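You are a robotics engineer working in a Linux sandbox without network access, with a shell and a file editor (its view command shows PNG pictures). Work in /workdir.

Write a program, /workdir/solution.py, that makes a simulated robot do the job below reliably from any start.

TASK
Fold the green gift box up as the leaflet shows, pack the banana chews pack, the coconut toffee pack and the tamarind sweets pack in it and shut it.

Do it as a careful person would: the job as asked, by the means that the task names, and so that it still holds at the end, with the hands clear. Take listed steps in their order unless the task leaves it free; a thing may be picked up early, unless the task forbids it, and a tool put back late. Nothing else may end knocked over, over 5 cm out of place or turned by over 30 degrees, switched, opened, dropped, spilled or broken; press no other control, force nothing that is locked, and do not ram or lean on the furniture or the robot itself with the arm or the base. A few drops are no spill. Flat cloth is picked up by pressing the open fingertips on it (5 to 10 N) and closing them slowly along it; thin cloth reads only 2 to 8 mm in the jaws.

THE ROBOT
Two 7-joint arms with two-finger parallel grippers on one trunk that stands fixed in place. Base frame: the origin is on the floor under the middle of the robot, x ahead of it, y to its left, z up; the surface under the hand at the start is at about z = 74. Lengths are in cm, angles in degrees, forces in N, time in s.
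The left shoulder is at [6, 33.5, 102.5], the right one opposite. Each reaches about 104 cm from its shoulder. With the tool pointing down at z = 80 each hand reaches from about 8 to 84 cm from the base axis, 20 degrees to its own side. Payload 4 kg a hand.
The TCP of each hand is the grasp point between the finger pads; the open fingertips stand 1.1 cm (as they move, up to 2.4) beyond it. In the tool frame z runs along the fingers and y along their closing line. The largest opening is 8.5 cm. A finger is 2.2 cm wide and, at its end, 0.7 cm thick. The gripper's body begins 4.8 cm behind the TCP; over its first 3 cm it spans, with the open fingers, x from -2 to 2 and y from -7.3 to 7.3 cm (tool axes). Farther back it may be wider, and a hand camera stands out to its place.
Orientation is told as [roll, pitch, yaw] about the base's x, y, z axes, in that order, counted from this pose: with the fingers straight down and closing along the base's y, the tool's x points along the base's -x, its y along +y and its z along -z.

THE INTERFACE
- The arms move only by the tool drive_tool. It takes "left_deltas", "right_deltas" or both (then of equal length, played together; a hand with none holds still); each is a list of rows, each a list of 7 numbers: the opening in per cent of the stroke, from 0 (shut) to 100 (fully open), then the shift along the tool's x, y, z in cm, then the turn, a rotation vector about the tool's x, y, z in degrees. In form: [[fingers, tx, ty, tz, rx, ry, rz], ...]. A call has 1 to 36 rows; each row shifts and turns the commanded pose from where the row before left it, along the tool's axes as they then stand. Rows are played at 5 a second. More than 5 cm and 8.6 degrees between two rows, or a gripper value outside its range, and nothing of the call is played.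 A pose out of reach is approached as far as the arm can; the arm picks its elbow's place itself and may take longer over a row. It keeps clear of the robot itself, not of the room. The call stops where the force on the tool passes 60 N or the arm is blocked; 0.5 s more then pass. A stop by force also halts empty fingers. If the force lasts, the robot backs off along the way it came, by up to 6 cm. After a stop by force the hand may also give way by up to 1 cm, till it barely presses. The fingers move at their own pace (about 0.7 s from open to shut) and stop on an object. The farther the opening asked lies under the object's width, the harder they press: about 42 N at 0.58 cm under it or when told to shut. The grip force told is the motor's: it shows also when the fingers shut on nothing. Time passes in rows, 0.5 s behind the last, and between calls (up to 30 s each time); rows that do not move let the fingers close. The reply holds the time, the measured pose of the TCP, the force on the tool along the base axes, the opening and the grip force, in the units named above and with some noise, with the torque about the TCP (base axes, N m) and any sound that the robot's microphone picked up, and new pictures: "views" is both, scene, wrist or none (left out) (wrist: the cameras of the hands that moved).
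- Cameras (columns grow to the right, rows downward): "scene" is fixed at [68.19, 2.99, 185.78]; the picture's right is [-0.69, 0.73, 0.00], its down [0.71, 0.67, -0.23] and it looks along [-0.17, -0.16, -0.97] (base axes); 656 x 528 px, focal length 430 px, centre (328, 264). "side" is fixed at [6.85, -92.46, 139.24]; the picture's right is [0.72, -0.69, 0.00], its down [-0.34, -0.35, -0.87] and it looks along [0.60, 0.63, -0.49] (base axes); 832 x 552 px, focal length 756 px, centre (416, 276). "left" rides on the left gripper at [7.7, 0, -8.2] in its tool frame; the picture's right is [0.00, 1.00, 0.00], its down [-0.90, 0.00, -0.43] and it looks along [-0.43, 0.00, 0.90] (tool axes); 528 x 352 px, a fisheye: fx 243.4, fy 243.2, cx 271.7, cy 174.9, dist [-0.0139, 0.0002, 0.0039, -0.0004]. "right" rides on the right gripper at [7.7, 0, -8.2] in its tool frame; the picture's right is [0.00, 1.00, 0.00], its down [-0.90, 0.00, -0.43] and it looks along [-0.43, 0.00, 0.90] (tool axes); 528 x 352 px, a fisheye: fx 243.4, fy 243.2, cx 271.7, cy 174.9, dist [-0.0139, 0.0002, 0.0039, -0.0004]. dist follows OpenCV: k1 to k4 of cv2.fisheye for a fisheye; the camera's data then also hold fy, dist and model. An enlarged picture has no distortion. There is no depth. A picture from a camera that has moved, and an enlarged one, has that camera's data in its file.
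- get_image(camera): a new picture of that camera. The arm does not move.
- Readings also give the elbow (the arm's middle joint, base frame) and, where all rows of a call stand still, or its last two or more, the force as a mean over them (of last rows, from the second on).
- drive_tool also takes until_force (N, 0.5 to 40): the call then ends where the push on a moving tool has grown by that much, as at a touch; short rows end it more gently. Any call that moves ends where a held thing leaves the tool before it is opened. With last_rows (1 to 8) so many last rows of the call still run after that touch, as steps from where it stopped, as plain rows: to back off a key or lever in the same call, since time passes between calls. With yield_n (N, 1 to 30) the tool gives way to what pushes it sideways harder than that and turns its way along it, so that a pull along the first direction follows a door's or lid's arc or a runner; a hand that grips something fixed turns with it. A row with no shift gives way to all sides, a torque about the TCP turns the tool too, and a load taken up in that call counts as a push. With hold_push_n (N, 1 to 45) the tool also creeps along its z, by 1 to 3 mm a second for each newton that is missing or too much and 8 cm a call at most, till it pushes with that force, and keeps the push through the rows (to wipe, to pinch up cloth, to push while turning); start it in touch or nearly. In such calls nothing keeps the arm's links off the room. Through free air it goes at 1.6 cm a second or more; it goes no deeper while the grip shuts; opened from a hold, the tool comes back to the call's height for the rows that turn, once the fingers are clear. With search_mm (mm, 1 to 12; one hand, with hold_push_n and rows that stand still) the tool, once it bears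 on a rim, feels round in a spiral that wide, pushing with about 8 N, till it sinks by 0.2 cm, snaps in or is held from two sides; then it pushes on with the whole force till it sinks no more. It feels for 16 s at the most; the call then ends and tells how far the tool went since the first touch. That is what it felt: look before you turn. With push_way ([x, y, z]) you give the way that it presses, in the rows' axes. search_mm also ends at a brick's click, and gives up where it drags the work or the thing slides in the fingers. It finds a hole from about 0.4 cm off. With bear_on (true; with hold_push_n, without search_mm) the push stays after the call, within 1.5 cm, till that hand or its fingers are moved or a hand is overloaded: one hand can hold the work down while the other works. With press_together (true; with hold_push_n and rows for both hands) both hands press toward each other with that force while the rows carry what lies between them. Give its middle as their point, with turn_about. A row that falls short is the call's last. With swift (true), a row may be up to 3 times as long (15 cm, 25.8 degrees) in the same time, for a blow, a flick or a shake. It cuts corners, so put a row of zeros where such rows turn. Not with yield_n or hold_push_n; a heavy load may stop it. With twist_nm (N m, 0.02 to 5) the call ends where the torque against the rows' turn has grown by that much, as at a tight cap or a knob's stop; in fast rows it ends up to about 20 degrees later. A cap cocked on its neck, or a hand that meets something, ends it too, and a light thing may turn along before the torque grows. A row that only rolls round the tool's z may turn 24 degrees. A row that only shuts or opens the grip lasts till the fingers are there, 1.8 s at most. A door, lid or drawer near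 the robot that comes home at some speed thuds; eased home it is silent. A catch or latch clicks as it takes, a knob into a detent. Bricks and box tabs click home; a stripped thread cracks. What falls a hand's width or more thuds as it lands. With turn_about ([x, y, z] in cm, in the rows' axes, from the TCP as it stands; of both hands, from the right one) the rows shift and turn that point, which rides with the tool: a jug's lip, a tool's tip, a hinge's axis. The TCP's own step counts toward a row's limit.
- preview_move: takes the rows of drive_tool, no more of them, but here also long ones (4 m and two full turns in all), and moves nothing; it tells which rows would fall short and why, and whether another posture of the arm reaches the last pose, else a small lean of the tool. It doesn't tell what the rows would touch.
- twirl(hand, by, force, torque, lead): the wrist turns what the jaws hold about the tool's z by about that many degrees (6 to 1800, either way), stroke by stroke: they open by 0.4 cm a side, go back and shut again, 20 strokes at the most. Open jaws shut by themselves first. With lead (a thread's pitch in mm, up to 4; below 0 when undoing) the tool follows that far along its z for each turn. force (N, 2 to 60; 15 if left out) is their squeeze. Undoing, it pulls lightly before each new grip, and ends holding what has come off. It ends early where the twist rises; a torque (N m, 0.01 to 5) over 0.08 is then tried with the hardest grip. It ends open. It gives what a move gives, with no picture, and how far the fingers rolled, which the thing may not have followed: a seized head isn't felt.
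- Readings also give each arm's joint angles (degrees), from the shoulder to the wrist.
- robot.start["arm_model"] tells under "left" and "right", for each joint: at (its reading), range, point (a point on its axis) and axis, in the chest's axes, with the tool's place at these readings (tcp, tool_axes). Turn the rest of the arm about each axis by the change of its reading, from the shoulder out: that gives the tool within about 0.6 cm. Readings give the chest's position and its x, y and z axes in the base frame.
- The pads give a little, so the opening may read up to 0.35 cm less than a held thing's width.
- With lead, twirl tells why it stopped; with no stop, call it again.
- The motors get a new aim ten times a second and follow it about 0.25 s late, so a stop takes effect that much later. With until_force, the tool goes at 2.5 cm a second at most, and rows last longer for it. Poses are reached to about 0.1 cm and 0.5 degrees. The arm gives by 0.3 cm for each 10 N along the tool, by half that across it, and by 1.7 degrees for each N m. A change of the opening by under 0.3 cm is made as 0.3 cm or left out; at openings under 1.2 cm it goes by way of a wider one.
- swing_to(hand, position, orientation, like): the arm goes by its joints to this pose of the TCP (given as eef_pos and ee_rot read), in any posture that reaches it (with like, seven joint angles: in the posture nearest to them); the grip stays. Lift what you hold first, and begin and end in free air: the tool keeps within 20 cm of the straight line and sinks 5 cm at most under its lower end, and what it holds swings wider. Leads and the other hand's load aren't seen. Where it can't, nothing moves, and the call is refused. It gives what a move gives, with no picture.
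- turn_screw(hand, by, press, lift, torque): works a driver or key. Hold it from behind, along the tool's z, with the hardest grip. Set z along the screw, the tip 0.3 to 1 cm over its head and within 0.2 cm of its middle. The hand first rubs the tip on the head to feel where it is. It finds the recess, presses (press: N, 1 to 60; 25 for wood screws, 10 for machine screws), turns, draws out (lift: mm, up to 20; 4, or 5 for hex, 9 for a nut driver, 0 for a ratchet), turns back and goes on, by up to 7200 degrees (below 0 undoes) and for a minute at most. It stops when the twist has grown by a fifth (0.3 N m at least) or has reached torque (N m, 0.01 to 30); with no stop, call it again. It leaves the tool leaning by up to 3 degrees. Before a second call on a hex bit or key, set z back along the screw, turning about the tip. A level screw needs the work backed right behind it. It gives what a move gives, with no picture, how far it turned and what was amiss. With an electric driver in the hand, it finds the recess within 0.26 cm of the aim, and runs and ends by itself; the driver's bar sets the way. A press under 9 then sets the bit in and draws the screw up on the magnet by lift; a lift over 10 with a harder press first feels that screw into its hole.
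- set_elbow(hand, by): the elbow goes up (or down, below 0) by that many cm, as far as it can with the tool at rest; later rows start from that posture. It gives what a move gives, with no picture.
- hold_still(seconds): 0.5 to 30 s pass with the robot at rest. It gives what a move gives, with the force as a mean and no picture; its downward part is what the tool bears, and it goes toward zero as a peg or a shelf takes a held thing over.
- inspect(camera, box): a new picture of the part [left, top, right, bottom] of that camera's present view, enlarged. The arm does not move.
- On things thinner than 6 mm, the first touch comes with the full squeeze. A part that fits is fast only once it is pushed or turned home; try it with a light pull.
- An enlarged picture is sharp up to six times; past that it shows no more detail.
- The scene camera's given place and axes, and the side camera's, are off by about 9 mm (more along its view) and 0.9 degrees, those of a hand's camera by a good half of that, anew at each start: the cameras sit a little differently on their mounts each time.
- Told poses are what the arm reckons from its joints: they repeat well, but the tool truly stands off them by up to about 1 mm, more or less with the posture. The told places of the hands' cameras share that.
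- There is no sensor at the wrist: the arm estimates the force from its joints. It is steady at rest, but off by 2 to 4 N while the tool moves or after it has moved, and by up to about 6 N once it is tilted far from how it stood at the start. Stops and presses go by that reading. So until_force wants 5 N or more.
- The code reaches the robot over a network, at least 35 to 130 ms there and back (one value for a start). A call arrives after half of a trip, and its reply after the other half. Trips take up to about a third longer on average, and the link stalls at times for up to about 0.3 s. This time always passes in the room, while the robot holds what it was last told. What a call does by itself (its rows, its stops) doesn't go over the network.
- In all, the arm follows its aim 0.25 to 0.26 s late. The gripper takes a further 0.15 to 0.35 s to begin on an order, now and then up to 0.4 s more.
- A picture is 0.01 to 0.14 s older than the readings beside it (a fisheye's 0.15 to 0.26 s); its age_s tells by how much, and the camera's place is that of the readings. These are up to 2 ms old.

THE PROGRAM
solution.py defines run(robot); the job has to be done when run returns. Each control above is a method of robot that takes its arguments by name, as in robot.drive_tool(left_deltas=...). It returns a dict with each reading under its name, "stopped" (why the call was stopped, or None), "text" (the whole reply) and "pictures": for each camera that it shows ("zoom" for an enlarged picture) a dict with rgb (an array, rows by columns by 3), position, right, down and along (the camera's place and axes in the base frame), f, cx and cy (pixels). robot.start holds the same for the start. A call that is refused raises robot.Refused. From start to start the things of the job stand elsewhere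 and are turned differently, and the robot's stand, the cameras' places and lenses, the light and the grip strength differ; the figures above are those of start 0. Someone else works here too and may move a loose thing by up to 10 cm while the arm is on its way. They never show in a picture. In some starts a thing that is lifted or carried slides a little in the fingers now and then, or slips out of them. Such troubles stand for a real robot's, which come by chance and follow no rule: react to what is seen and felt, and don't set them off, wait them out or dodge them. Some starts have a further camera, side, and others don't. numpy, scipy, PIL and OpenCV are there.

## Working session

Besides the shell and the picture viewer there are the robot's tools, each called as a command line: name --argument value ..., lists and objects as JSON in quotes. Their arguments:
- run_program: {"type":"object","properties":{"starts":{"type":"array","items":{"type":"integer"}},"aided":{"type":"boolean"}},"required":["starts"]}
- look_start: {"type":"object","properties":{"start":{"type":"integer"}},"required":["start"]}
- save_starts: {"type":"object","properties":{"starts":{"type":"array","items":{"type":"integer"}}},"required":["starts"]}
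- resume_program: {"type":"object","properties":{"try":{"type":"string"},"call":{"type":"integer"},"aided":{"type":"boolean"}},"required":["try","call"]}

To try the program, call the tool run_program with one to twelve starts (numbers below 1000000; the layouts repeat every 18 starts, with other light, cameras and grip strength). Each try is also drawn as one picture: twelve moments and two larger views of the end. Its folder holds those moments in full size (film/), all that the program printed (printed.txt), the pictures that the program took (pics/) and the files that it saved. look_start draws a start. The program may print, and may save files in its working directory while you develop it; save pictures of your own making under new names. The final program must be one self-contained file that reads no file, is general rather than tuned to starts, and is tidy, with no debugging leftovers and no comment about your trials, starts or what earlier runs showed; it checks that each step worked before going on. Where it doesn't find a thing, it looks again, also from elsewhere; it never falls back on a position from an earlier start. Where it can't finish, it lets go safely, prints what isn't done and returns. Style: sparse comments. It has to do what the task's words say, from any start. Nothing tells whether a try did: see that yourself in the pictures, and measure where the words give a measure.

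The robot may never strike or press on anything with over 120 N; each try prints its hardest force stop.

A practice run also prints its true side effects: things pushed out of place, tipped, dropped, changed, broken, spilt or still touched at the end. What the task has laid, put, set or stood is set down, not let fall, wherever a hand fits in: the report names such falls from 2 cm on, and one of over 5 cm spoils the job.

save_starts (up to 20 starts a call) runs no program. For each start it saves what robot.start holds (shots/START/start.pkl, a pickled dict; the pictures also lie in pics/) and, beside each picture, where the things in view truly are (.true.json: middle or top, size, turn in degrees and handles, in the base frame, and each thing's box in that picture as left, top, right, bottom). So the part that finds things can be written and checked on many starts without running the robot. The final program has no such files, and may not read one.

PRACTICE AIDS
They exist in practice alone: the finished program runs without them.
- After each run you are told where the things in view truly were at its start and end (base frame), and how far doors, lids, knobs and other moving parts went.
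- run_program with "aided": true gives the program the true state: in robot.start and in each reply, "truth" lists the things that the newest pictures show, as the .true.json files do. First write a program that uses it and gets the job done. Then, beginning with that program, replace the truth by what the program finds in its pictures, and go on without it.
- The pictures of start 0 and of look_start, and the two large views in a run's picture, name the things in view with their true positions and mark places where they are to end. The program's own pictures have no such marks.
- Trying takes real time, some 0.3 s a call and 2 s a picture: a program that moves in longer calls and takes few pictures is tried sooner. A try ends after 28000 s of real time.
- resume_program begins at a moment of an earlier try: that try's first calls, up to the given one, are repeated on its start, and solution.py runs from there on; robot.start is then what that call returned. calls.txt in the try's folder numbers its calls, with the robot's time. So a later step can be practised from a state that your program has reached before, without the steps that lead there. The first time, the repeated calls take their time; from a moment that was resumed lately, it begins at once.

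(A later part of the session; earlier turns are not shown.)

run_program --starts '[2,3,4,5,6,7,8,10,11,12,13,14]' --aided true

```text
start 2: the program ran to its end; ended at 116 s after 67 calls; force stops 0; side effects: none; picture: runs/047_start2/film.png
truly, at the start (base frame, cm): green gift box middle [51.1, -7.1, 74.1], turned -58.0 degrees; banana chews pack middle [39.6, 31.8, 75.1], turned -110.0 degrees; green gift box inside top [51.4, -6.8, 74.3], turned -58.0 degrees; coconut toffee pack middle [55.1, 26.9, 75.1], turned 166.0 degrees; tamarind sweets pack middle [50.9, -33.8, 75.1], turned -104.0 degrees; green gift box right front ear middle [50.0, -23.7, 74.1], turned to -0.0 degrees (shut 90.0, open 0.0); green gift box right outer wall middle [58.6, -19.0, 74.1], turned to 0.0 degrees (shut 90.0, open 0.0); green gift box right wall top middle [60.5, -22.0, 74.1], turned to 0.0 degrees (shut 90.0, open 0.0); green gift box front wall middle [42.7, -12.3, 74.1], turned to 0.0 degrees (shut 90.0, open 0.0); green gift box left back ear middle [52.2, 9.6, 74.1], turned to 0.0 degrees (shut 90.0, open 0.0); green gift box right inner wall middle [62.4, -25.0, 74.1], turned to 0.0 degrees (shut 90.0, open 0.0); green gift box left lid wing middle [61.4, 13.7, 74.1], turned to 0.0 degrees (shut 90.0, open 0.0); green gift box left inner wall middle [39.8, 10.9, 74.1], turned to 0.0 degrees (shut 90.0, open 0.0); green gift box left wall top middle [41.7, 7.9, 74.1], turned to 0.0 degrees (shut 90.0, open 0.0); green gift box left outer wall middle [43.6, 4.9, 74.1], turned to 0.0 degrees (shut 90.0, open 0.0); green gift box right back ear middle [66.5, -13.3, 74.1], turned to 0.0 degrees (shut 90.0, open 0.0)
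truly, at the end (base frame, cm): green gift box middle [51.1, -7.1, 74.1], turned -58.0 degrees; banana chews pack middle [39.9, 31.8, 75.1], turned -110.0 degrees; green gift box inside top [51.4, -6.8, 74.3], turned -58.0 degrees; coconut toffee pack middle [54.9, 26.5, 75.1], turned 166.0 degrees; tamarind sweets pack middle [51.8, -34.0, 75.1], turned -103.0 degrees; green gift box left lid wing middle [61.4, 13.7, 74.1], turned to 0.0 degrees (shut 90.0, open 0.0); green gift box left back ear middle [52.2, 9.6, 74.1], turned to 0.0 degrees (shut 90.0, open 0.0); green gift box left inner wall middle [39.8, 10.9, 74.1], turned to 0.0 degrees (shut 90.0, open 0.0); green gift box left wall top middle [41.7, 7.9, 74.1], turned to 0.0 degrees (shut 90.0, open 0.0); green gift box left outer wall middle [43.6, 4.9, 74.1], turned to 0.0 degrees (shut 90.0, open 0.0); green gift box lid middle [67.7, 3.4, 74.1], turned to 0.0 degrees (shut 90.0, open 0.0); green gift box tuck flap middle [75.7, 8.3, 74.1], turned to -0.0 degrees (shut 90.0, open 0.0); green gift box back wall middle [59.5, -1.8, 74.1], turned to -0.0 degrees (shut 90.0, open 0.0); green gift box right front ear middle [50.0, -23.7, 74.1], turned to -0.0 degrees (shut 90.0, open 0.0); green gift box front wall middle [42.7, -12.3, 74.1], turned to 0.0 degrees (shut 90.0, open 0.0); green gift box left front ear middle [35.7, -0.8, 74.1], turned to -0.0 degrees (shut 90.0, open 0.0)
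truly, parts that move: green gift box right front ear turns from 90 (shut) to 0 (open) degrees: -0 at the start, -0 to -0 on the way, -0 at the end; green gift box right outer wall turns from 90 (shut) to 0 (open) degrees: 0 at the start, 0 to 0 on the way, 0 at the end; green gift box right wall top turns from 90 (shut) to 0 (open) degrees: 0 at the start, 0 to 0 on the way, 0 at the end; green gift box front wall turns from 90 (shut) to 0 (open) degrees: 0 at the start, 0 to 0 on the way, 0 at the end; green gift box left back ear turns from 90 (shut) to 0 (open) degrees: 0 at the start, 0 to 0 on the way, 0 at the end; green gift box right inner wall turns from 90 (shut) to 0 (open) degrees: 0 at the start, 0 to 0 on the way, 0 at the end; green gift box left lid wing turns from 90 (shut) to 0 (open) degrees: 0 at the start, 0 to 0 on the way, 0 at the end; green gift box left inner wall turns from 90 (shut) to 0 (open) degrees: 0 at the start, 0 to 0 on the way, 0 at the end

start 3: the program ran to its end; ended at 121 s after 59 calls; force stops 0; side effects: none; picture: runs/047_start3/film.png
truly, at the start (base frame, cm): green gift box middle [46.9, 12.5, 74.1], turned -109.0 degrees; banana chews pack middle [39.3, 41.0, 75.1], turned -31.0 degrees; green gift box inside top [47.2, 12.3, 74.3], turned -109.0 degrees; coconut toffee pack middle [51.3, 49.0, 75.1], turned 54.0 degrees; tamarind sweets pack middle [41.3, -27.9, 75.1], turned -39.0 degrees; green gift box right front ear middle [33.2, 2.9, 74.1], turned to -0.0 degrees (shut 90.0, open 0.0); green gift box right outer wall middle [42.2, -0.8, 74.1], turned to 0.0 degrees (shut 90.0, open 0.0); green gift box right wall top middle [41.1, -4.2, 74.1], turned to 0.0 degrees (shut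 90.0, open 0.0); green gift box right inner wall middle [39.9, -7.6, 74.1], turned to 0.0 degrees (shut 90.0, open 0.0); green gift box front wall middle [37.5, 15.7, 74.1], turned to 0.0 degrees (shut 90.0, open 0.0); green gift box right back ear middle [51.7, -3.5, 74.1], turned to 0.0 degrees (shut 90.0, open 0.0); green gift box back wall middle [56.2, 9.2, 74.1], turned to -0.0 degrees (shut 90.0, open 0.0); green gift box left inner wall middle [53.8, 32.5, 74.1], turned to 0.0 degrees (shut 90.0, open 0.0); green gift box left front ear middle [42.0, 28.4, 74.1], turned to -0.0 degrees (shut 90.0, open 0.0); green gift box left wall top middle [52.6, 29.2, 74.1], turned to 0.0 degrees (shut 90.0, open 0.0); green gift box right lid wing middle [61.6, -5.5, 74.1], turned to 0.0 degrees (shut 90.0, open 0.0)
truly, at the end (base frame, cm): green gift box middle [46.9, 12.5, 74.1], turned -109.0 degrees; banana chews pack middle [39.3, 41.1, 75.1], turned -31.0 degrees; green gift box inside top [47.2, 12.3, 74.3], turned -109.0 degrees; coconut toffee pack middle [51.4, 48.8, 75.1], turned 53.0 degrees; tamarind sweets pack middle [41.3, -27.9, 75.1], turned -39.0 degrees; green gift box left inner wall middle [53.8, 32.5, 74.1], turned to 0.0 degrees (shut 90.0, open 0.0); green gift box left wall top middle [52.6, 29.2, 74.1], turned to 0.0 degrees (shut 90.0, open 0.0); green gift box left front ear middle [42.0, 28.4, 74.1], turned to -0.0 degrees (shut 90.0, open 0.0); green gift box left outer wall middle [51.5, 25.8, 74.1], turned to 0.0 degrees (shut 90.0, open 0.0); green gift box left back ear middle [60.5, 22.0, 74.1], turned to 0.0 degrees (shut 90.0, open 0.0); green gift box right inner wall middle [39.9, -7.6, 74.1], turned to 0.0 degrees (shut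 90.0, open 0.0); green gift box front wall middle [37.5, 15.7, 74.1], turned to 0.0 degrees (shut 90.0, open 0.0); green gift box left lid wing middle [69.5, 17.5, 74.1], turned to 0.0 degrees (shut 90.0, open 0.0); green gift box right wall top middle [41.1, -4.2, 74.1], turned to 0.0 degrees (shut 90.0, open 0.0)
truly, parts that move: green gift box right front ear turns from 90 (shut) to 0 (open) degrees: -0 at the start, -0 to -0 on the way, -0 at the end; green gift box right outer wall turns from 90 (shut) to 0 (open) degrees: 0 at the start, 0 to 0 on the way, 0 at the end; green gift box right wall top turns from 90 (shut) to 0 (open) degrees: 0 at the start, 0 to 0 on the way, 0 at the end; green gift box right inner wall turns from 90 (shut) to 0 (open) degrees: 0 at the start, 0 to 0 on the way, 0 at the end; green gift box front wall turns from 90 (shut) to 0 (open) degrees: 0 at the start, 0 to 0 on the way, 0 at the end; green gift box right back ear turns from 90 (shut) to 0 (open) degrees: 0 at the start, 0 to 0 on the way, 0 at the end; green gift box back wall turns from 90 (shut) to 0 (open) degrees: -0 at the start, -0 to -0 on the way, -0 at the end; green gift box left inner wall turns from 90 (shut) to 0 (open) degrees: 0 at the start, 0 to 0 on the way, 0 at the end

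start 4: the program ran to its end; ended at 119 s after 59 calls; force stops 0; side effects: none; picture: runs/047_start4/film.png
truly, at the start (base frame, cm): green gift box middle [60.7, 11.5, 74.1], turned -179.0 degrees; banana chews pack middle [34.7, 39.5, 75.1], turned 175.0 degrees; green gift box inside top [60.7, 11.1, 74.3], turned -179.0 degrees; coconut toffee pack middle [57.5, 31.1, 75.1], turned -47.0 degrees; tamarind sweets pack middle [44.5, -27.9, 75.1], turned 177.0 degrees; green gift box right lid wing middle [48.8, -8.4, 74.1], turned to 0.0 degrees (shut 90.0, open 0.0); green gift box right back ear middle [47.3, 1.6, 74.1], turned to 0.0 degrees (shut 90.0, open 0.0); green gift box lid middle [60.9, -8.1, 74.1], turned to 0.0 degrees (shut 90.0, open 0.0); green gift box right outer wall middle [46.6, 11.3, 74.1], turned to 0.0 degrees (shut 90.0, open 0.0); green gift box back wall middle [60.8, 1.6, 74.1], turned to -0.0 degrees (shut 90.0, open 0.0); green gift box right wall top middle [43.0, 11.3, 74.1], turned to 0.0 degrees (shut 90.0, open 0.0); green gift box right inner wall middle [39.4, 11.3, 74.1], turned to 0.0 degrees (shut 90.0, open 0.0); green gift box tuck flap middle [61.0, -17.5, 74.1], turned to -0.0 degrees (shut 90.0, open 0.0); green gift box right front ear middle [47.1, 21.1, 74.1], turned to -0.0 degrees (shut 90.0, open 0.0); green gift box front wall middle [60.5, 21.4, 74.1], turned to 0.0 degrees (shut 90.0, open 0.0); green gift box left lid wing middle [73.0, -8.1, 74.1], turned to 0.0 degrees (shut 90.0, open 0.0)
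truly, at the end (base frame, cm): green gift box middle [60.7, 11.5, 74.1], turned -179.0 degrees; banana chews pack middle [34.8, 39.6, 75.1], turned 175.0 degrees; green gift box inside top [60.7, 11.1, 74.3], turned -179.0 degrees; coconut toffee pack middle [57.5, 31.1, 75.1], turned -48.0 degrees; tamarind sweets pack middle [44.5, -27.8, 75.1], turned 177.0 degrees; green gift box front wall middle [60.5, 21.4, 74.1], turned to 0.0 degrees (shut 90.0, open 0.0); green gift box right front ear middle [47.1, 21.1, 74.1], turned to -0.0 degrees (shut 90.0, open 0.0); green gift box left front ear middle [74.0, 21.4, 74.1], turned to -0.0 degrees (shut 90.0, open 0.0); green gift box right outer wall middle [46.6, 11.3, 74.1], turned to 0.0 degrees (shut 90.0, open 0.0); green gift box right wall top middle [43.0, 11.3, 74.1], turned to 0.0 degrees (shut 90.0, open 0.0); green gift box left outer wall middle [74.8, 11.7, 74.1], turned to 0.0 degrees (shut 90.0, open 0.0); green gift box right inner wall middle [39.4, 11.3, 74.1], turned to 0.0 degrees (shut 90.0, open 0.0); green gift box left wall top middle [78.3, 11.7, 74.1], turned to 0.0 degrees (shut 90.0, open 0.0); green gift box back wall middle [60.8, 1.6, 74.1], turned to -0.0 degrees (shut 90.0, open 0.0); green gift box left inner wall middle [81.9, 11.8, 74.1], turned to 0.0 degrees (shut 90.0, open 0.0); green gift box right back ear middle [47.3, 1.6, 74.1], turned to 0.0 degrees (shut 90.0, open 0.0)
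truly, parts that move: green gift box right lid wing turns from 90 (shut) to 0 (open) degrees: 0 at the start, 0 to 0 on the way, 0 at the end; green gift box right back ear turns from 90 (shut) to 0 (open) degrees: 0 at the start, 0 to 0 on the way, 0 at the end; green gift box lid turns from 90 (shut) to 0 (open) degrees: 0 at the start, 0 to 0 on the way, 0 at the end; green gift box right outer wall turns from 90 (shut) to 0 (open) degrees: 0 at the start, 0 to 0 on the way, 0 at the end; green gift box back wall turns from 90 (shut) to 0 (open) degrees: -0 at the start, -0 to -0 on the way, -0 at the end; green gift box right wall top turns from 90 (shut) to 0 (open) degrees: 0 at the start, 0 to 0 on the way, 0 at the end; green gift box right inner wall turns from 90 (shut) to 0 (open) degrees: 0 at the start, 0 to 0 on the way, 0 at the end; green gift box tuck flap turns from 90 (shut) to 0 (open) degrees: -0 at the start, -0 to -0 on the way, -0 at the end

start 5: the program ran to its end; ended at 125 s after 63 calls; force stops 0; side effects: none; picture: runs/047_start5/film.png
truly, at the start (base frame, cm): green gift box middle [45.5, 7.4, 74.1], turned -119.0 degrees; banana chews pack middle [41.1, 36.0, 75.1], turned -31.0 degrees; green gift box inside top [45.8, 7.2, 74.3], turned -119.0 degrees; coconut toffee pack middle [62.6, 28.9, 75.1], turned -41.0 degrees; tamarind sweets pack middle [44.5, -29.0, 75.1], turned -115.0 degrees; green gift box right back ear middle [47.5, -9.2, 74.1], turned to 0.0 degrees (shut 90.0, open 0.0); green gift box right outer wall middle [38.7, -5.0, 74.1], turned to 0.0 degrees (shut 90.0, open 0.0); green gift box right wall top middle [36.9, -8.1, 74.1], turned to 0.0 degrees (shut 90.0, open 0.0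); green gift box left front ear middle [43.5, 23.9, 74.1], turned to -0.0 degrees (shut 90.0, open 0.0); green gift box right inner wall middle [35.2, -11.2, 74.1], turned to 0.0 degrees (shut 90.0, open 0.0); green gift box back wall middle [54.2, 2.5, 74.1], turned to -0.0 degrees (shut 90.0, open 0.0); green gift box left wall top middle [54.1, 22.8, 74.1], turned to -0.0 degrees (shut 90.0, open 0.0); green gift box left inner wall middle [55.8, 25.9, 74.1], turned to 0.0 degrees (shut 90.0, open 0.0); green gift box right lid wing middle [56.9, -12.8, 74.1], turned to 0.0 degrees (shut 90.0, open 0.0); green gift box left outer wall middle [52.3, 19.7, 74.1], turned to -0.0 degrees (shut 90.0, open 0.0); green gift box right front ear middle [30.4, 0.3, 74.1], turned to -0.0 degrees (shut 90.0, open 0.0)
truly, at the end (base frame, cm): green gift box middle [45.5, 7.4, 74.1], turned -119.0 degrees; banana chews pack middle [41.0, 36.1, 75.1], turned -31.0 degrees; green gift box inside top [45.8, 7.2, 74.3], turned -119.0 degrees; coconut toffee pack middle [62.7, 29.0, 75.1], turned -42.0 degrees; tamarind sweets pack middle [44.5, -29.0, 75.1], turned -115.0 degrees; green gift box left inner wall middle [55.8, 25.9, 74.1], turned to 0.0 degrees (shut 90.0, open 0.0); green gift box left wall top middle [54.1, 22.8, 74.1], turned to -0.0 degrees (shut 90.0, open 0.0); green gift box left outer wall middle [52.3, 19.7, 74.1], turned to -0.0 degrees (shut 90.0, open 0.0); green gift box left back ear middle [60.6, 14.4, 74.1], turned to 0.0 degrees (shut 90.0, open 0.0); green gift box left front ear middle [43.5, 23.9, 74.1], turned to -0.0 degrees (shut 90.0, open 0.0); green gift box left lid wing middle [68.7, 8.4, 74.1], turned to 0.0 degrees (shut 90.0, open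 0.0); green gift box back wall middle [54.2, 2.5, 74.1], turned to -0.0 degrees (shut 90.0, open 0.0); green gift box front wall middle [36.9, 12.1, 74.1], turned to 0.0 degrees (shut 90.0, open 0.0); green gift box lid middle [62.7, -2.2, 74.1], turned to -0.0 degrees (shut 90.0, open 0.0); green gift box right inner wall middle [35.2, -11.2, 74.1], turned to 0.0 degrees (shut 90.0, open 0.0); green gift box right back ear middle [47.5, -9.2, 74.1], turned to 0.0 degrees (shut 90.0, open 0.0)
truly, parts that move: green gift box right back ear turns from 90 (shut) to 0 (open) degrees: 0 at the start, 0 to 0 on the way, 0 at the end; green gift box right outer wall turns from 90 (shut) to 0 (open) degrees: 0 at the start, 0 to 0 on the way, 0 at the end; green gift box right wall top turns from 90 (shut) to 0 (open) degrees: 0 at the start, 0 to 0 on the way, 0 at the end; green gift box left front ear turns from 90 (shut) to 0 (open) degrees: -0 at the start, -0 to -0 on the way, -0 at the end; green gift box right inner wall turns from 90 (shut) to 0 (open) degrees: 0 at the start, 0 to 0 on the way, 0 at the end; green gift box back wall turns from 90 (shut) to 0 (open) degrees: -0 at the start, -0 to -0 on the way, -0 at the end; green gift box left wall top turns from 90 (shut) to 0 (open) degrees: -0 at the start, -0 to -0 on the way, -0 at the end; green gift box left inner wall turns from 90 (shut) to 0 (open) degrees: 0 at the start, 0 to 0 on the way, 0 at the end

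start 6: the program ran to its end; ended at 111 s after 59 calls; force stops 0; side effects: none; picture: runs/047_start6/film.png
truly, at the start (base frame, cm): green gift box middle [52.9, -6.1, 74.1], turned -68.0 degrees; banana chews pack middle [85.6, 28.4, 75.1], turned -44.0 degrees; green gift box inside top [53.2, -5.9, 74.3], turned -68.0 degrees; coconut toffee pack middle [67.6, 26.4, 75.1], turned -129.0 degrees; tamarind sweets pack middle [65.1, -38.9, 75.1], turned -15.0 degrees; green gift box left inner wall middle [44.8, 13.6, 74.1], turned to 0.0 degrees (shut 90.0, open 0.0); green gift box left back ear middle [56.7, 10.1, 74.1], turned to 0.0 degrees (shut 90.0, open 0.0); green gift box left wall top middle [46.1, 10.3, 74.1], turned to 0.0 degrees (shut 90.0, open 0.0); green gift box left outer wall middle [47.5, 7.0, 74.1], turned to 0.0 degrees (shut 90.0, open 0.0); green gift box left lid wing middle [66.5, 12.7, 74.1], turned to 0.0 degrees (shut 90.0, open 0.0); green gift box right front ear middle [49.0, -22.2, 74.1], turned to -0.0 degrees (shut 90.0, open 0.0); green gift box left front ear middle [38.7, 2.7, 74.1], turned to -0.0 degrees (shut 90.0, open 0.0); green gift box right wall top middle [59.6, -22.4, 74.1], turned to 0.0 degrees (shut 90.0, open 0.0); green gift box right outer wall middle [58.2, -19.1, 74.1], turned to 0.0 degrees (shut 90.0, open 0.0); green gift box right inner wall middle [61.0, -25.7, 74.1], turned to 0.0 degrees (shut 90.0, open 0.0); green gift box back wall middle [62.0, -2.3, 74.1], turned to -0.0 degrees (shut 90.0, open 0.0)
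truly, at the end (base frame, cm): green gift box middle [52.9, -6.1, 74.1], turned -68.0 degrees; banana chews pack middle [85.7, 28.5, 75.1], turned -44.0 degrees; green gift box inside top [53.2, -5.9, 74.3], turned -68.0 degrees; coconut toffee pack middle [67.8, 26.3, 75.1], turned -130.0 degrees; tamarind sweets pack middle [65.1, -38.8, 75.1], turned -15.0 degrees; green gift box left lid wing middle [66.5, 12.7, 74.1], turned to 0.0 degrees (shut 90.0, open 0.0); green gift box left back ear middle [56.7, 10.1, 74.1], turned to 0.0 degrees (shut 90.0, open 0.0); green gift box tuck flap middle [79.7, 5.0, 74.1], turned to -0.0 degrees (shut 90.0, open 0.0); green gift box lid middle [71.0, 1.5, 74.1], turned to 0.0 degrees (shut 90.0, open 0.0); green gift box left inner wall middle [44.8, 13.6, 74.1], turned to 0.0 degrees (shut 90.0, open 0.0); green gift box left wall top middle [46.1, 10.3, 74.1], turned to 0.0 degrees (shut 90.0, open 0.0); green gift box left outer wall middle [47.5, 7.0, 74.1], turned to 0.0 degrees (shut 90.0, open 0.0); green gift box back wall middle [62.0, -2.3, 74.1], turned to -0.0 degrees (shut 90.0, open 0.0); green gift box right front ear middle [49.0, -22.2, 74.1], turned to -0.0 degrees (shut 90.0, open 0.0); green gift box front wall middle [43.7, -9.8, 74.1], turned to 0.0 degrees (shut 90.0, open 0.0); green gift box right wall top middle [59.6, -22.4, 74.1], turned to 0.0 degrees (shut 90.0, open 0.0)
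truly, parts that move: green gift box left inner wall turns from 90 (shut) to 0 (open) degrees: 0 at the start, 0 to 0 on the way, 0 at the end; green gift box left back ear turns from 90 (shut) to 0 (open) degrees: 0 at the start, 0 to 0 on the way, 0 at the end; green gift box left wall top turns from 90 (shut) to 0 (open) degrees: 0 at the start, 0 to 0 on the way, 0 at the end; green gift box left outer wall turns from 90 (shut) to 0 (open) degrees: 0 at the start, 0 to 0 on the way, 0 at the end; green gift box left lid wing turns from 90 (shut) to 0 (open) degrees: 0 at the start, 0 to 0 on the way, 0 at the end; green gift box right front ear turns from 90 (shut) to 0 (open) degrees: -0 at the start, -0 to -0 on the way, -0 at the end; green gift box left front ear turns from 90 (shut) to 0 (open) degrees: -0 at the start, -0 to -0 on the way, -0 at the end; green gift box right wall top turns from 90 (shut) to 0 (open) degrees: 0 at the start, 0 to 0 on the way, 0 at the end

start 7: the program ran to its end; ended at 105 s after 59 calls; force stops 0; side effects: none; picture: runs/047_start7/film.png
truly, at the start (base frame, cm): green gift box middle [45.3, -4.9, 74.1], turned -76.0 degrees; banana chews pack middle [33.2, 40.1, 75.1], turned 146.0 degrees; green gift box inside top [45.7, -4.8, 74.3], turned -76.0 degrees; coconut toffee pack middle [58.6, 24.6, 75.1], turned -17.0 degrees; tamarind sweets pack middle [30.0, -29.8, 75.1], turned -51.0 degrees; green gift box left back ear middle [51.5, 10.6, 74.1], turned to 0.0 degrees (shut 90.0, open 0.0); green gift box left lid wing middle [61.6, 11.7, 74.1], turned to 0.0 degrees (shut 90.0, open 0.0); green gift box left inner wall middle [40.2, 15.7, 74.1], turned to 0.0 degrees (shut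 90.0, open 0.0); green gift box left wall top middle [41.0, 12.3, 74.1], turned to 0.0 degrees (shut 90.0, open 0.0); green gift box left outer wall middle [41.9, 8.8, 74.1], turned to 0.0 degrees (shut 90.0, open 0.0); green gift box right outer wall middle [48.7, -18.5, 74.1], turned to 0.0 degrees (shut 90.0, open 0.0); green gift box right front ear middle [39.1, -20.3, 74.1], turned to -0.0 degrees (shut 90.0, open 0.0); green gift box front wall middle [35.7, -7.2, 74.1], turned to 0.0 degrees (shut 90.0, open 0.0); green gift box right wall top middle [49.6, -22.0, 74.1], turned to 0.0 degrees (shut 90.0, open 0.0); green gift box right back ear middle [58.1, -15.6, 74.1], turned to 0.0 degrees (shut 90.0, open 0.0); green gift box back wall middle [54.9, -2.5, 74.1], turned to -0.0 degrees (shut 90.0, open 0.0)
truly, at the end (base frame, cm): green gift box middle [45.3, -4.9, 74.1], turned -76.0 degrees; banana chews pack middle [33.1, 40.0, 75.1], turned 145.0 degrees; green gift box inside top [45.7, -4.8, 74.3], turned -76.0 degrees; coconut toffee pack middle [58.6, 24.7, 75.1], turned -17.0 degrees; tamarind sweets pack middle [30.0, -29.8, 75.1], turned -51.0 degrees; green gift box left lid wing middle [61.6, 11.7, 74.1], turned to 0.0 degrees (shut 90.0, open 0.0); green gift box left back ear middle [51.5, 10.6, 74.1], turned to 0.0 degrees (shut 90.0, open 0.0); green gift box left inner wall middle [40.2, 15.7, 74.1], turned to 0.0 degrees (shut 90.0, open 0.0); green gift box left wall top middle [41.0, 12.3, 74.1], turned to 0.0 degrees (shut 90.0, open 0.0); green gift box left outer wall middle [41.9, 8.8, 74.1], turned to 0.0 degrees (shut 90.0, open 0.0); green gift box lid middle [64.4, -0.1, 74.1], turned to -0.0 degrees (shut 90.0, open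 0.0); green gift box tuck flap middle [73.5, 2.2, 74.1], turned to -0.0 degrees (shut 90.0, open 0.0); green gift box back wall middle [54.9, -2.5, 74.1], turned to -0.0 degrees (shut 90.0, open 0.0); green gift box right front ear middle [39.1, -20.3, 74.1], turned to -0.0 degrees (shut 90.0, open 0.0); green gift box right inner wall middle [50.5, -25.4, 74.1], turned to 0.0 degrees (shut 90.0, open 0.0); green gift box right wall top middle [49.6, -22.0, 74.1], turned to 0.0 degrees (shut 90.0, open 0.0)
truly, parts that move: green gift box left back ear turns from 90 (shut) to 0 (open) degrees: 0 at the start, 0 to 0 on the way, 0 at the end; green gift box left lid wing turns from 90 (shut) to 0 (open) degrees: 0 at the start, 0 to 0 on the way, 0 at the end; green gift box left inner wall turns from 90 (shut) to 0 (open) degrees: 0 at the start, 0 to 0 on the way, 0 at the end; green gift box left wall top turns from 90 (shut) to 0 (open) degrees: 0 at the start, 0 to 0 on the way, 0 at the end; green gift box left outer wall turns from 90 (shut) to 0 (open) degrees: 0 at the start, 0 to 0 on the way, 0 at the end; green gift box right outer wall turns from 90 (shut) to 0 (open) degrees: 0 at the start, 0 to 0 on the way, 0 at the end; green gift box right front ear turns from 90 (shut) to 0 (open) degrees: -0 at the start, -0 to -0 on the way, -0 at the end; green gift box front wall turns from 90 (shut) to 0 (open) degrees: 0 at the start, 0 to 0 on the way, 0 at the end

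start 8: the program ran to its end; ended at 99 s after 59 calls; force stops 0; side effects: none; picture: runs/047_start8/film.png
truly, at the start (base frame, cm): green gift box middle [41.0, -9.8, 74.1], turned -67.0 degrees; banana chews pack middle [42.9, 15.8, 75.1], turned -153.0 degrees; green gift box inside top [41.4, -9.6, 74.3], turned -67.0 degrees; coconut toffee pack middle [40.7, 29.7, 75.1], turned -75.0 degrees; tamarind sweets pack middle [37.8, -41.0, 75.1], turned 134.0 degrees; green gift box right wall top middle [48.0, -26.0, 74.1], turned to 0.0 degrees (shut 90.0, open 0.0); green gift box right outer wall middle [46.6, -22.7, 74.1], turned to 0.0 degrees (shut 90.0, open 0.0); green gift box right inner wall middle [49.4, -29.3, 74.1], turned to 0.0 degrees (shut 90.0, open 0.0); green gift box right front ear middle [37.3, -26.0, 74.1], turned to -0.0 degrees (shut 90.0, open 0.0); green gift box right back ear middle [55.3, -18.3, 74.1], turned to 0.0 degrees (shut 90.0, open 0.0); green gift box left lid wing middle [54.4, 9.2, 74.1], turned to 0.0 degrees (shut 90.0, open 0.0); green gift box left back ear middle [44.6, 6.5, 74.1], turned to 0.0 degrees (shut 90.0, open 0.0); green gift box front wall middle [31.9, -13.7, 74.1], turned to 0.0 degrees (shut 90.0, open 0.0); green gift box back wall middle [50.1, -5.9, 74.1], turned to -0.0 degrees (shut 90.0, open 0.0); green gift box right lid wing middle [64.0, -13.1, 74.1], turned to 0.0 degrees (shut 90.0, open 0.0); green gift box lid middle [59.0, -2.0, 74.1], turned to 0.0 degrees (shut 90.0, open 0.0)
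truly, at the end (base frame, cm): green gift box middle [41.0, -9.8, 74.1], turned -67.0 degrees; banana chews pack middle [43.1, 15.4, 75.1], turned -153.0 degrees; green gift box inside top [41.4, -9.6, 74.3], turned -67.0 degrees; coconut toffee pack middle [40.9, 29.7, 75.1], turned -75.0 degrees; tamarind sweets pack middle [37.7, -41.1, 75.1], turned 135.0 degrees; green gift box left inner wall middle [32.6, 9.7, 74.1], turned to 0.0 degrees (shut 90.0, open 0.0); green gift box left back ear middle [44.6, 6.5, 74.1], turned to 0.0 degrees (shut 90.0, open 0.0); green gift box left wall top middle [34.0, 6.5, 74.1], turned to 0.0 degrees (shut 90.0, open 0.0); green gift box left lid wing middle [54.4, 9.2, 74.1], turned to 0.0 degrees (shut 90.0, open 0.0); green gift box left outer wall middle [35.4, 3.2, 74.1], turned to 0.0 degrees (shut 90.0, open 0.0); green gift box right front ear middle [37.3, -26.0, 74.1], turned to -0.0 degrees (shut 90.0, open 0.0); green gift box right wall top middle [48.0, -26.0, 74.1], turned to 0.0 degrees (shut 90.0, open 0.0); green gift box right outer wall middle [46.6, -22.7, 74.1], turned to 0.0 degrees (shut 90.0, open 0.0); green gift box right inner wall middle [49.4, -29.3, 74.1], turned to 0.0 degrees (shut 90.0, open 0.0); green gift box right back ear middle [55.3, -18.3, 74.1], turned to 0.0 degrees (shut 90.0, open 0.0); green gift box left front ear middle [26.7, -1.3, 74.1], turned to -0.0 degrees (shut 90.0, open 0.0)
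truly, parts that move: green gift box right wall top turns from 90 (shut) to 0 (open) degrees: 0 at the start, 0 to 0 on the way, 0 at the end; green gift box right outer wall turns from 90 (shut) to 0 (open) degrees: 0 at the start, 0 to 0 on the way, 0 at the end; green gift box right inner wall turns from 90 (shut) to 0 (open) degrees: 0 at the start, 0 to 0 on the way, 0 at the end; green gift box right front ear turns from 90 (shut) to 0 (open) degrees: -0 at the start, -0 to -0 on the way, -0 at the end; green gift box right back ear turns from 90 (shut) to 0 (open) degrees: 0 at the start, 0 to 0 on the way, 0 at the end; green gift box left lid wing turns from 90 (shut) to 0 (open) degrees: 0 at the start, 0 to 0 on the way, 0 at the end; green gift box left back ear turns from 90 (shut) to 0 (open) degrees: 0 at the start, 0 to 0 on the way, 0 at the end; green gift box front wall turns from 90 (shut) to 0 (open) degrees: 0 at the start, 0 to 0 on the way, 0 at the end

start 10: the program ran to its end; ended at 114 s after 63 calls; force stops 0; side effects: none; picture: runs/047_start10/film.png
truly, at the start (base frame, cm): green gift box middle [54.3, -1.7, 74.1], turned -64.0 degrees; banana chews pack middle [43.7, 37.8, 75.1], turned -18.0 degrees; green gift box inside top [54.6, -1.5, 74.3], turned -64.0 degrees; coconut toffee pack middle [60.4, 30.8, 75.1], turned 94.0 degrees; tamarind sweets pack middle [56.9, -35.1, 75.1], turned -130.0 degrees; green gift box right front ear middle [51.4, -18.1, 74.1], turned to -0.0 degrees (shut 90.0, open 0.0); green gift box right outer wall middle [60.5, -14.4, 74.1], turned to 0.0 degrees (shut 90.0, open 0.0); green gift box left back ear middle [57.1, 14.7, 74.1], turned to 0.0 degrees (shut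 90.0, open 0.0); green gift box left inner wall middle [44.9, 17.3, 74.1], turned to 0.0 degrees (shut 90.0, open 0.0); green gift box right wall top middle [62.1, -17.6, 74.1], turned to 0.0 degrees (shut 90.0, open 0.0); green gift box front wall middle [45.4, -6.1, 74.1], turned to 0.0 degrees (shut 90.0, open 0.0); green gift box left lid wing middle [66.7, 17.9, 74.1], turned to 0.0 degrees (shut 90.0, open 0.0); green gift box left wall top middle [46.5, 14.2, 74.1], turned to 0.0 degrees (shut 90.0, open 0.0); green gift box right inner wall middle [63.6, -20.7, 74.1], turned to 0.0 degrees (shut 90.0, open 0.0); green gift box left outer wall middle [48.1, 11.0, 74.1], turned to 0.0 degrees (shut 90.0, open 0.0); green gift box right back ear middle [69.0, -9.5, 74.1], turned to 0.0 degrees (shut 90.0, open 0.0)
truly, at the end (base frame, cm): green gift box middle [54.3, -1.7, 74.1], turned -64.0 degrees; banana chews pack middle [43.8, 37.9, 75.1], turned -18.0 degrees; green gift box inside top [54.6, -1.5, 74.3], turned -64.0 degrees; coconut toffee pack middle [60.4, 30.8, 75.1], turned 94.0 degrees; tamarind sweets pack middle [56.9, -35.1, 75.1], turned -130.0 degrees; green gift box left lid wing middle [66.7, 17.9, 74.1], turned to 0.0 degrees (shut 90.0, open 0.0); green gift box left back ear middle [57.1, 14.7, 74.1], turned to 0.0 degrees (shut 90.0, open 0.0); green gift box left inner wall middle [44.9, 17.3, 74.1], turned to 0.0 degrees (shut 90.0, open 0.0); green gift box left wall top middle [46.5, 14.2, 74.1], turned to 0.0 degrees (shut 90.0, open 0.0); green gift box left outer wall middle [48.1, 11.0, 74.1], turned to 0.0 degrees (shut 90.0, open 0.0); green gift box lid middle [71.9, 7.0, 74.1], turned to -0.0 degrees (shut 90.0, open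 0.0); green gift box tuck flap middle [80.3, 11.1, 74.1], turned to -0.0 degrees (shut 90.0, open 0.0); green gift box back wall middle [63.2, 2.7, 74.1], turned to -0.0 degrees (shut 90.0, open 0.0); green gift box left front ear middle [39.6, 6.1, 74.1], turned to -0.0 degrees (shut 90.0, open 0.0); green gift box right front ear middle [51.4, -18.1, 74.1], turned to -0.0 degrees (shut 90.0, open 0.0); green gift box front wall middle [45.4, -6.1, 74.1], turned to 0.0 degrees (shut 90.0, open 0.0)
truly, parts that move: green gift box right front ear turns from 90 (shut) to 0 (open) degrees: -0 at the start, -0 to -0 on the way, -0 at the end; green gift box right outer wall turns from 90 (shut) to 0 (open) degrees: 0 at the start, 0 to 0 on the way, 0 at the end; green gift box left back ear turns from 90 (shut) to 0 (open) degrees: 0 at the start, 0 to 0 on the way, 0 at the end; green gift box left inner wall turns from 90 (shut) to 0 (open) degrees: 0 at the start, 0 to 0 on the way, 0 at the end; green gift box right wall top turns from 90 (shut) to 0 (open) degrees: 0 at the start, 0 to 0 on the way, 0 at the end; green gift box front wall turns from 90 (shut) to 0 (open) degrees: 0 at the start, 0 to 0 on the way, 0 at the end; green gift box left lid wing turns from 90 (shut) to 0 (open) degrees: 0 at the start, 0 to 0 on the way, 0 at the end; green gift box left wall top turns from 90 (shut) to 0 (open) degrees: 0 at the start, 0 to 0 on the way, 0 at the end

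start 11: the program ran to its end; ended at 109 s after 59 calls; force stops 0; side effects: none; picture: runs/047_start11/film.png
truly, at the start (base frame, cm): green gift box middle [38.7, -5.4, 74.1], turned -61.0 degrees; banana chews pack middle [39.4, 36.7, 75.1], turned -71.0 degrees; green gift box inside top [39.0, -5.2, 74.3], turned -61.0 degrees; coconut toffee pack middle [54.7, 29.1, 75.1], turned 88.0 degrees; tamarind sweets pack middle [33.3, -32.9, 75.1], turned 151.0 degrees; green gift box right back ear middle [53.8, -12.4, 74.1], turned to 0.0 degrees (shut 90.0, open 0.0); green gift box right outer wall middle [45.5, -17.7, 74.1], turned to 0.0 degrees (shut 90.0, open 0.0); green gift box right wall top middle [47.2, -20.9, 74.1], turned to 0.0 degrees (shut 90.0, open 0.0); green gift box right lid wing middle [61.9, -6.4, 74.1], turned to 0.0 degrees (shut 90.0, open 0.0); green gift box right inner wall middle [49.0, -23.9, 74.1], turned to 0.0 degrees (shut 90.0, open 0.0); green gift box back wall middle [47.3, -0.6, 74.1], turned to -0.0 degrees (shut 90.0, open 0.0); green gift box lid middle [55.9, 4.1, 74.1], turned to 0.0 degrees (shut 90.0, open 0.0); green gift box right front ear middle [36.7, -21.9, 74.1], turned to -0.0 degrees (shut 90.0, open 0.0); green gift box left lid wing middle [50.1, 14.8, 74.1], turned to 0.0 degrees (shut 90.0, open 0.0); green gift box front wall middle [30.0, -10.2, 74.1], turned to 0.0 degrees (shut 90.0, open 0.0); green gift box tuck flap middle [64.1, 8.7, 74.1], turned to -0.0 degrees (shut 90.0, open 0.0)
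truly, at the end (base frame, cm): green gift box middle [38.7, -5.4, 74.1], turned -61.0 degrees; banana chews pack middle [39.4, 36.7, 75.1], turned -71.0 degrees; green gift box inside top [39.0, -5.2, 74.3], turned -61.0 degrees; coconut toffee pack middle [54.7, 29.1, 75.1], turned 88.0 degrees; tamarind sweets pack middle [33.2, -33.0, 75.1], turned 151.0 degrees; green gift box left lid wing middle [50.1, 14.8, 74.1], turned to 0.0 degrees (shut 90.0, open 0.0); green gift box tuck flap middle [64.1, 8.7, 74.1], turned to -0.0 degrees (shut 90.0, open 0.0); green gift box left back ear middle [40.7, 11.2, 74.1], turned to 0.0 degrees (shut 90.0, open 0.0); green gift box lid middle [55.9, 4.1, 74.1], turned to 0.0 degrees (shut 90.0, open 0.0); green gift box right inner wall middle [49.0, -23.9, 74.1], turned to 0.0 degrees (shut 90.0, open 0.0); green gift box right front ear middle [36.7, -21.9, 74.1], turned to -0.0 degrees (shut 90.0, open 0.0); green gift box right wall top middle [47.2, -20.9, 74.1], turned to 0.0 degrees (shut 90.0, open 0.0); green gift box back wall middle [47.3, -0.6, 74.1], turned to -0.0 degrees (shut 90.0, open 0.0); green gift box left inner wall middle [28.4, 13.2, 74.1], turned to 0.0 degrees (shut 90.0, open 0.0); green gift box left wall top middle [30.1, 10.1, 74.1], turned to 0.0 degrees (shut 90.0, open 0.0); green gift box right outer wall middle [45.5, -17.7, 74.1], turned to 0.0 degrees (shut 90.0, open 0.0)
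truly, parts that move: green gift box right back ear turns from 90 (shut) to 0 (open) degrees: 0 at the start, 0 to 0 on the way, 0 at the end; green gift box right outer wall turns from 90 (shut) to 0 (open) degrees: 0 at the start, 0 to 0 on the way, 0 at the end; green gift box right wall top turns from 90 (shut) to 0 (open) degrees: 0 at the start, 0 to 0 on the way, 0 at the end; green gift box right lid wing turns from 90 (shut) to 0 (open) degrees: 0 at the start, 0 to 0 on the way, 0 at the end; green gift box right inner wall turns from 90 (shut) to 0 (open) degrees: 0 at the start, 0 to 0 on the way, 0 at the end; green gift box back wall turns from 90 (shut) to 0 (open) degrees: -0 at the start, -0 to -0 on the way, -0 at the end; green gift box lid turns from 90 (shut) to 0 (open) degrees: 0 at the start, 0 to 0 on the way, 0 at the end; green gift box right front ear turns from 90 (shut) to 0 (open) degrees: -0 at the start, -0 to -0 on the way, -0 at the end

start 12: the program ran to its end; ended at 126 s after 71 calls; force stops 0; side effects: none; picture: runs/047_start12/film.png
truly, at the start (base frame, cm): green gift box middle [48.5, -6.4, 74.1], turned 150.0 degrees; banana chews pack middle [36.1, 22.0, 75.1], turned 22.0 degrees; green gift box inside top [48.3, -6.7, 74.3], turned 150.0 degrees; coconut toffee pack middle [54.2, 37.4, 75.1], turned 18.0 degrees; tamarind sweets pack middle [49.3, -42.4, 75.1], turned -149.0 degrees; green gift box right front ear middle [41.9, 8.9, 74.1], turned to -0.0 degrees (shut 90.0, open 0.0); green gift box front wall middle [53.5, 2.2, 74.1], turned to 0.0 degrees (shut 90.0, open 0.0); green gift box left lid wing middle [49.0, -29.6, 74.1], turned to 0.0 degrees (shut 90.0, open 0.0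); green gift box left back ear middle [55.2, -21.6, 74.1], turned to 0.0 degrees (shut 90.0, open 0.0); green gift box lid middle [38.6, -23.3, 74.1], turned to 0.0 degrees (shut 90.0, open 0.0); green gift box back wall middle [43.5, -14.9, 74.1], turned to -0.0 degrees (shut 90.0, open 0.0); green gift box tuck flap middle [33.8, -31.4, 74.1], turned to -0.0 degrees (shut 90.0, open 0.0); green gift box right outer wall middle [36.4, 0.8, 74.1], turned to 0.0 degrees (shut 90.0, open 0.0); green gift box left outer wall middle [60.7, -13.5, 74.1], turned to 0.0 degrees (shut 90.0, open 0.0); green gift box right wall top middle [33.3, 2.6, 74.1], turned to 0.0 degrees (shut 90.0, open 0.0); green gift box left wall top middle [63.8, -15.3, 74.1], turned to 0.0 degrees (shut 90.0, open 0.0)
truly, at the end (base frame, cm): green gift box middle [48.5, -6.4, 74.1], turned 150.0 degrees; banana chews pack middle [44.8, 19.1, 75.1], turned 21.0 degrees; green gift box inside top [48.3, -6.7, 74.3], turned 150.0 degrees; coconut toffee pack middle [54.3, 37.2, 75.1], turned 17.0 degrees; tamarind sweets pack middle [49.3, -42.4, 75.1], turned -149.0 degrees; green gift box lid middle [38.6, -23.3, 74.1], turned to 0.0 degrees (shut 90.0, open 0.0); green gift box left lid wing middle [49.0, -29.6, 74.1], turned to 0.0 degrees (shut 90.0, open 0.0); green gift box tuck flap middle [33.8, -31.4, 74.1], turned to -0.0 degrees (shut 90.0, open 0.0); green gift box right front ear middle [41.9, 8.9, 74.1], turned to -0.0 degrees (shut 90.0, open 0.0); green gift box back wall middle [43.5, -14.9, 74.1], turned to -0.0 degrees (shut 90.0, open 0.0); green gift box left back ear middle [55.2, -21.6, 74.1], turned to 0.0 degrees (shut 90.0, open 0.0); green gift box right lid wing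 middle [28.0, -17.3, 74.1], turned to 0.0 degrees (shut 90.0, open 0.0); green gift box front wall middle [53.5, 2.2, 74.1], turned to 0.0 degrees (shut 90.0, open 0.0); green gift box right back ear middle [31.9, -7.9, 74.1], turned to 0.0 degrees (shut 90.0, open 0.0); green gift box left outer wall middle [60.7, -13.5, 74.1], turned to 0.0 degrees (shut 90.0, open 0.0)
truly, parts that move: green gift box right front ear turns from 90 (shut) to 0 (open) degrees: -0 at the start, -0 to -0 on the way, -0 at the end; green gift box front wall turns from 90 (shut) to 0 (open) degrees: 0 at the start, 0 to 0 on the way, 0 at the end; green gift box left lid wing turns from 90 (shut) to 0 (open) degrees: 0 at the start, 0 to 0 on the way, 0 at the end; green gift box left back ear turns from 90 (shut) to 0 (open) degrees: 0 at the start, 0 to 0 on the way, 0 at the end; green gift box lid turns from 90 (shut) to 0 (open) degrees: 0 at the start, 0 to 0 on the way, 0 at the end; green gift box back wall turns from 90 (shut) to 0 (open) degrees: -0 at the start, -0 to -0 on the way, -0 at the end; green gift box tuck flap turns from 90 (shut) to 0 (open) degrees: -0 at the start, -0 to -0 on the way, -0 at the end; green gift box right outer wall turns from 90 (shut) to 0 (open) degrees: 0 at the start, 0 to 0 on the way, 0 at the end

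start 13: the program ran to its end; ended at 99 s after 59 calls; force stops 0; side effects: none; picture: runs/047_start13/film.png
truly, at the start (base frame, cm): green gift box middle [59.4, 6.3, 74.1], turned -167.0 degrees; banana chews pack middle [48.5, 34.7, 75.1], turned 81.0 degrees; green gift box inside top [59.5, 5.9, 74.3], turned -167.0 degrees; coconut toffee pack middle [63.2, 29.0, 75.1], turned -90.0 degrees; tamarind sweets pack middle [42.9, -30.5, 75.1], turned -167.0 degrees; green gift box right lid wing middle [52.1, -15.7, 74.1], turned to 0.0 degrees (shut 90.0, open 0.0); green gift box right back ear middle [48.5, -6.3, 74.1], turned to 0.0 degrees (shut 90.0, open 0.0); green gift box front wall middle [57.2, 15.9, 74.1], turned to 0.0 degrees (shut 90.0, open 0.0); green gift box right inner wall middle [38.7, 1.5, 74.1], turned to 0.0 degrees (shut 90.0, open 0.0); green gift box right wall top middle [42.2, 2.3, 74.1], turned to 0.0 degrees (shut 90.0, open 0.0); green gift box right outer wall middle [45.7, 3.1, 74.1], turned to 0.0 degrees (shut 90.0, open 0.0); green gift box right front ear middle [44.0, 12.8, 74.1], turned to -0.0 degrees (shut 90.0, open 0.0); green gift box lid middle [63.9, -12.8, 74.1], turned to 0.0 degrees (shut 90.0, open 0.0); green gift box back wall middle [61.7, -3.3, 74.1], turned to -0.0 degrees (shut 90.0, open 0.0); green gift box left front ear middle [70.3, 18.9, 74.1], turned to -0.0 degrees (shut 90.0, open 0.0); green gift box tuck flap middle [66.0, -22.0, 74.1], turned to -0.0 degrees (shut 90.0, open 0.0)
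truly, at the end (base frame, cm): green gift box middle [59.4, 6.3, 74.1], turned -167.0 degrees; banana chews pack middle [49.0, 34.6, 75.1], turned 81.0 degrees; green gift box inside top [59.5, 5.9, 74.3], turned -167.0 degrees; coconut toffee pack middle [63.5, 28.9, 75.1], turned -91.0 degrees; tamarind sweets pack middle [43.0, -30.5, 75.1], turned -167.0 degrees; green gift box left front ear middle [70.3, 18.9, 74.1], turned to -0.0 degrees (shut 90.0, open 0.0); green gift box front wall middle [57.2, 15.9, 74.1], turned to 0.0 degrees (shut 90.0, open 0.0); green gift box left outer wall middle [73.1, 9.5, 74.1], turned to 0.0 degrees (shut 90.0, open 0.0); green gift box left wall top middle [76.6, 10.3, 74.1], turned to 0.0 degrees (shut 90.0, open 0.0); green gift box left inner wall middle [80.1, 11.1, 74.1], turned to 0.0 degrees (shut 90.0, open 0.0); green gift box right front ear middle [44.0, 12.8, 74.1], turned to -0.0 degrees (shut 90.0, open 0.0); green gift box left back ear middle [74.8, -0.1, 74.1], turned to 0.0 degrees (shut 90.0, open 0.0); green gift box right outer wall middle [45.7, 3.1, 74.1], turned to 0.0 degrees (shut 90.0, open 0.0); green gift box back wall middle [61.7, -3.3, 74.1], turned to -0.0 degrees (shut 90.0, open 0.0); green gift box right lid wing middle [52.1, -15.7, 74.1], turned to 0.0 degrees (shut 90.0, open 0.0); green gift box right wall top middle [42.2, 2.3, 74.1], turned to 0.0 degrees (shut 90.0, open 0.0)
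truly, parts that move: green gift box right lid wing turns from 90 (shut) to 0 (open) degrees: 0 at the start, 0 to 0 on the way, 0 at the end; green gift box right back ear turns from 90 (shut) to 0 (open) degrees: 0 at the start, 0 to 0 on the way, 0 at the end; green gift box front wall turns from 90 (shut) to 0 (open) degrees: 0 at the start, 0 to 0 on the way, 0 at the end; green gift box right inner wall turns from 90 (shut) to 0 (open) degrees: 0 at the start, 0 to 0 on the way, 0 at the end; green gift box right wall top turns from 90 (shut) to 0 (open) degrees: 0 at the start, 0 to 0 on the way, 0 at the end; green gift box right outer wall turns from 90 (shut) to 0 (open) degrees: 0 at the start, 0 to 0 on the way, 0 at the end; green gift box right front ear turns from 90 (shut) to 0 (open) degrees: -0 at the start, -0 to -0 on the way, -0 at the end; green gift box lid turns from 90 (shut) to 0 (open) degrees: 0 at the start, 0 to 0 on the way, 0 at the end

start 14: the program ran to its end; ended at 97 s after 59 calls; force stops 0; side effects: none; picture: runs/047_start14/film.png
truly, at the start (base frame, cm): green gift box middle [57.8, -11.0, 74.1], turned -91.0 degrees; banana chews pack middle [46.4, 11.7, 75.1], turned 180.0 degrees; green gift box inside top [58.2, -11.0, 74.3], turned -91.0 degrees; coconut toffee pack middle [33.2, 26.9, 75.1], turned -94.0 degrees; tamarind sweets pack middle [51.6, -45.1, 75.1], turned 2.0 degrees; green gift box left inner wall middle [58.0, 10.2, 74.1], turned to 0.0 degrees (shut 90.0, open 0.0); green gift box left wall top middle [58.0, 6.7, 74.1], turned to 0.0 degrees (shut 90.0, open 0.0); green gift box left front ear middle [48.1, 2.6, 74.1], turned to -0.0 degrees (shut 90.0, open 0.0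); green gift box left outer wall middle [57.9, 3.1, 74.1], turned to 0.0 degrees (shut 90.0, open 0.0); green gift box left back ear middle [67.7, 2.4, 74.1], turned to 0.0 degrees (shut 90.0, open 0.0); green gift box right front ear middle [47.9, -24.4, 74.1], turned to -0.0 degrees (shut 90.0, open 0.0); green gift box front wall middle [47.9, -10.9, 74.1], turned to 0.0 degrees (shut 90.0, open 0.0); green gift box right outer wall middle [57.7, -25.1, 74.1], turned to 0.0 degrees (shut 90.0, open 0.0); green gift box right wall top middle [57.6, -28.7, 74.1], turned to 0.0 degrees (shut 90.0, open 0.0); green gift box left lid wing middle [77.7, 0.9, 74.1], turned to 0.0 degrees (shut 90.0, open 0.0); green gift box right inner wall middle [57.6, -32.2, 74.1], turned to 0.0 degrees (shut 90.0, open 0.0)
truly, at the end (base frame, cm): green gift box middle [57.8, -11.0, 74.1], turned -91.0 degrees; banana chews pack middle [46.4, 11.4, 75.1], turned 180.0 degrees; green gift box inside top [58.2, -11.0, 74.3], turned -91.0 degrees; coconut toffee pack middle [33.7, 26.9, 75.1], turned -95.0 degrees; tamarind sweets pack middle [51.7, -45.5, 75.1], turned 2.0 degrees; green gift box left front ear middle [48.1, 2.6, 74.1], turned to -0.0 degrees (shut 90.0, open 0.0); green gift box left inner wall middle [58.0, 10.2, 74.1], turned to 0.0 degrees (shut 90.0, open 0.0); green gift box right front ear middle [47.9, -24.4, 74.1], turned to -0.0 degrees (shut 90.0, open 0.0); green gift box left wall top middle [58.0, 6.7, 74.1], turned to 0.0 degrees (shut 90.0, open 0.0); green gift box right wall top middle [57.6, -28.7, 74.1], turned to 0.0 degrees (shut 90.0, open 0.0); green gift box right outer wall middle [57.7, -25.1, 74.1], turned to 0.0 degrees (shut 90.0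, open 0.0); green gift box right inner wall middle [57.6, -32.2, 74.1], turned to 0.0 degrees (shut 90.0, open 0.0); green gift box left outer wall middle [57.9, 3.1, 74.1], turned to 0.0 degrees (shut 90.0, open 0.0); green gift box front wall middle [47.9, -10.9, 74.1], turned to 0.0 degrees (shut 90.0, open 0.0)
truly, parts that move: green gift box left inner wall turns from 90 (shut) to 0 (open) degrees: 0 at the start, 0 to 0 on the way, 0 at the end; green gift box left wall top turns from 90 (shut) to 0 (open) degrees: 0 at the start, 0 to 0 on the way, 0 at the end; green gift box left front ear turns from 90 (shut) to 0 (open) degrees: -0 at the start, -0 to -0 on the way, -0 at the end; green gift box left outer wall turns from 90 (shut) to 0 (open) degrees: 0 at the start, 0 to 0 on the way, 0 at the end; green gift box left back ear turns from 90 (shut) to 0 (open) degrees: 0 at the start, 0 to 0 on the way, 0 at the end; green gift box right front ear turns from 90 (shut) to 0 (open) degrees: -0 at the start, -0 to -0 on the way, -0 at the end; green gift box front wall turns from 90 (shut) to 0 (open) degrees: 0 at the start, 0 to 0 on the way, 0 at the end; green gift box right outer wall turns from 90 (shut) to 0 (open) degrees: 0 at the start, 0 to 0 on the way, 0 at the end
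```

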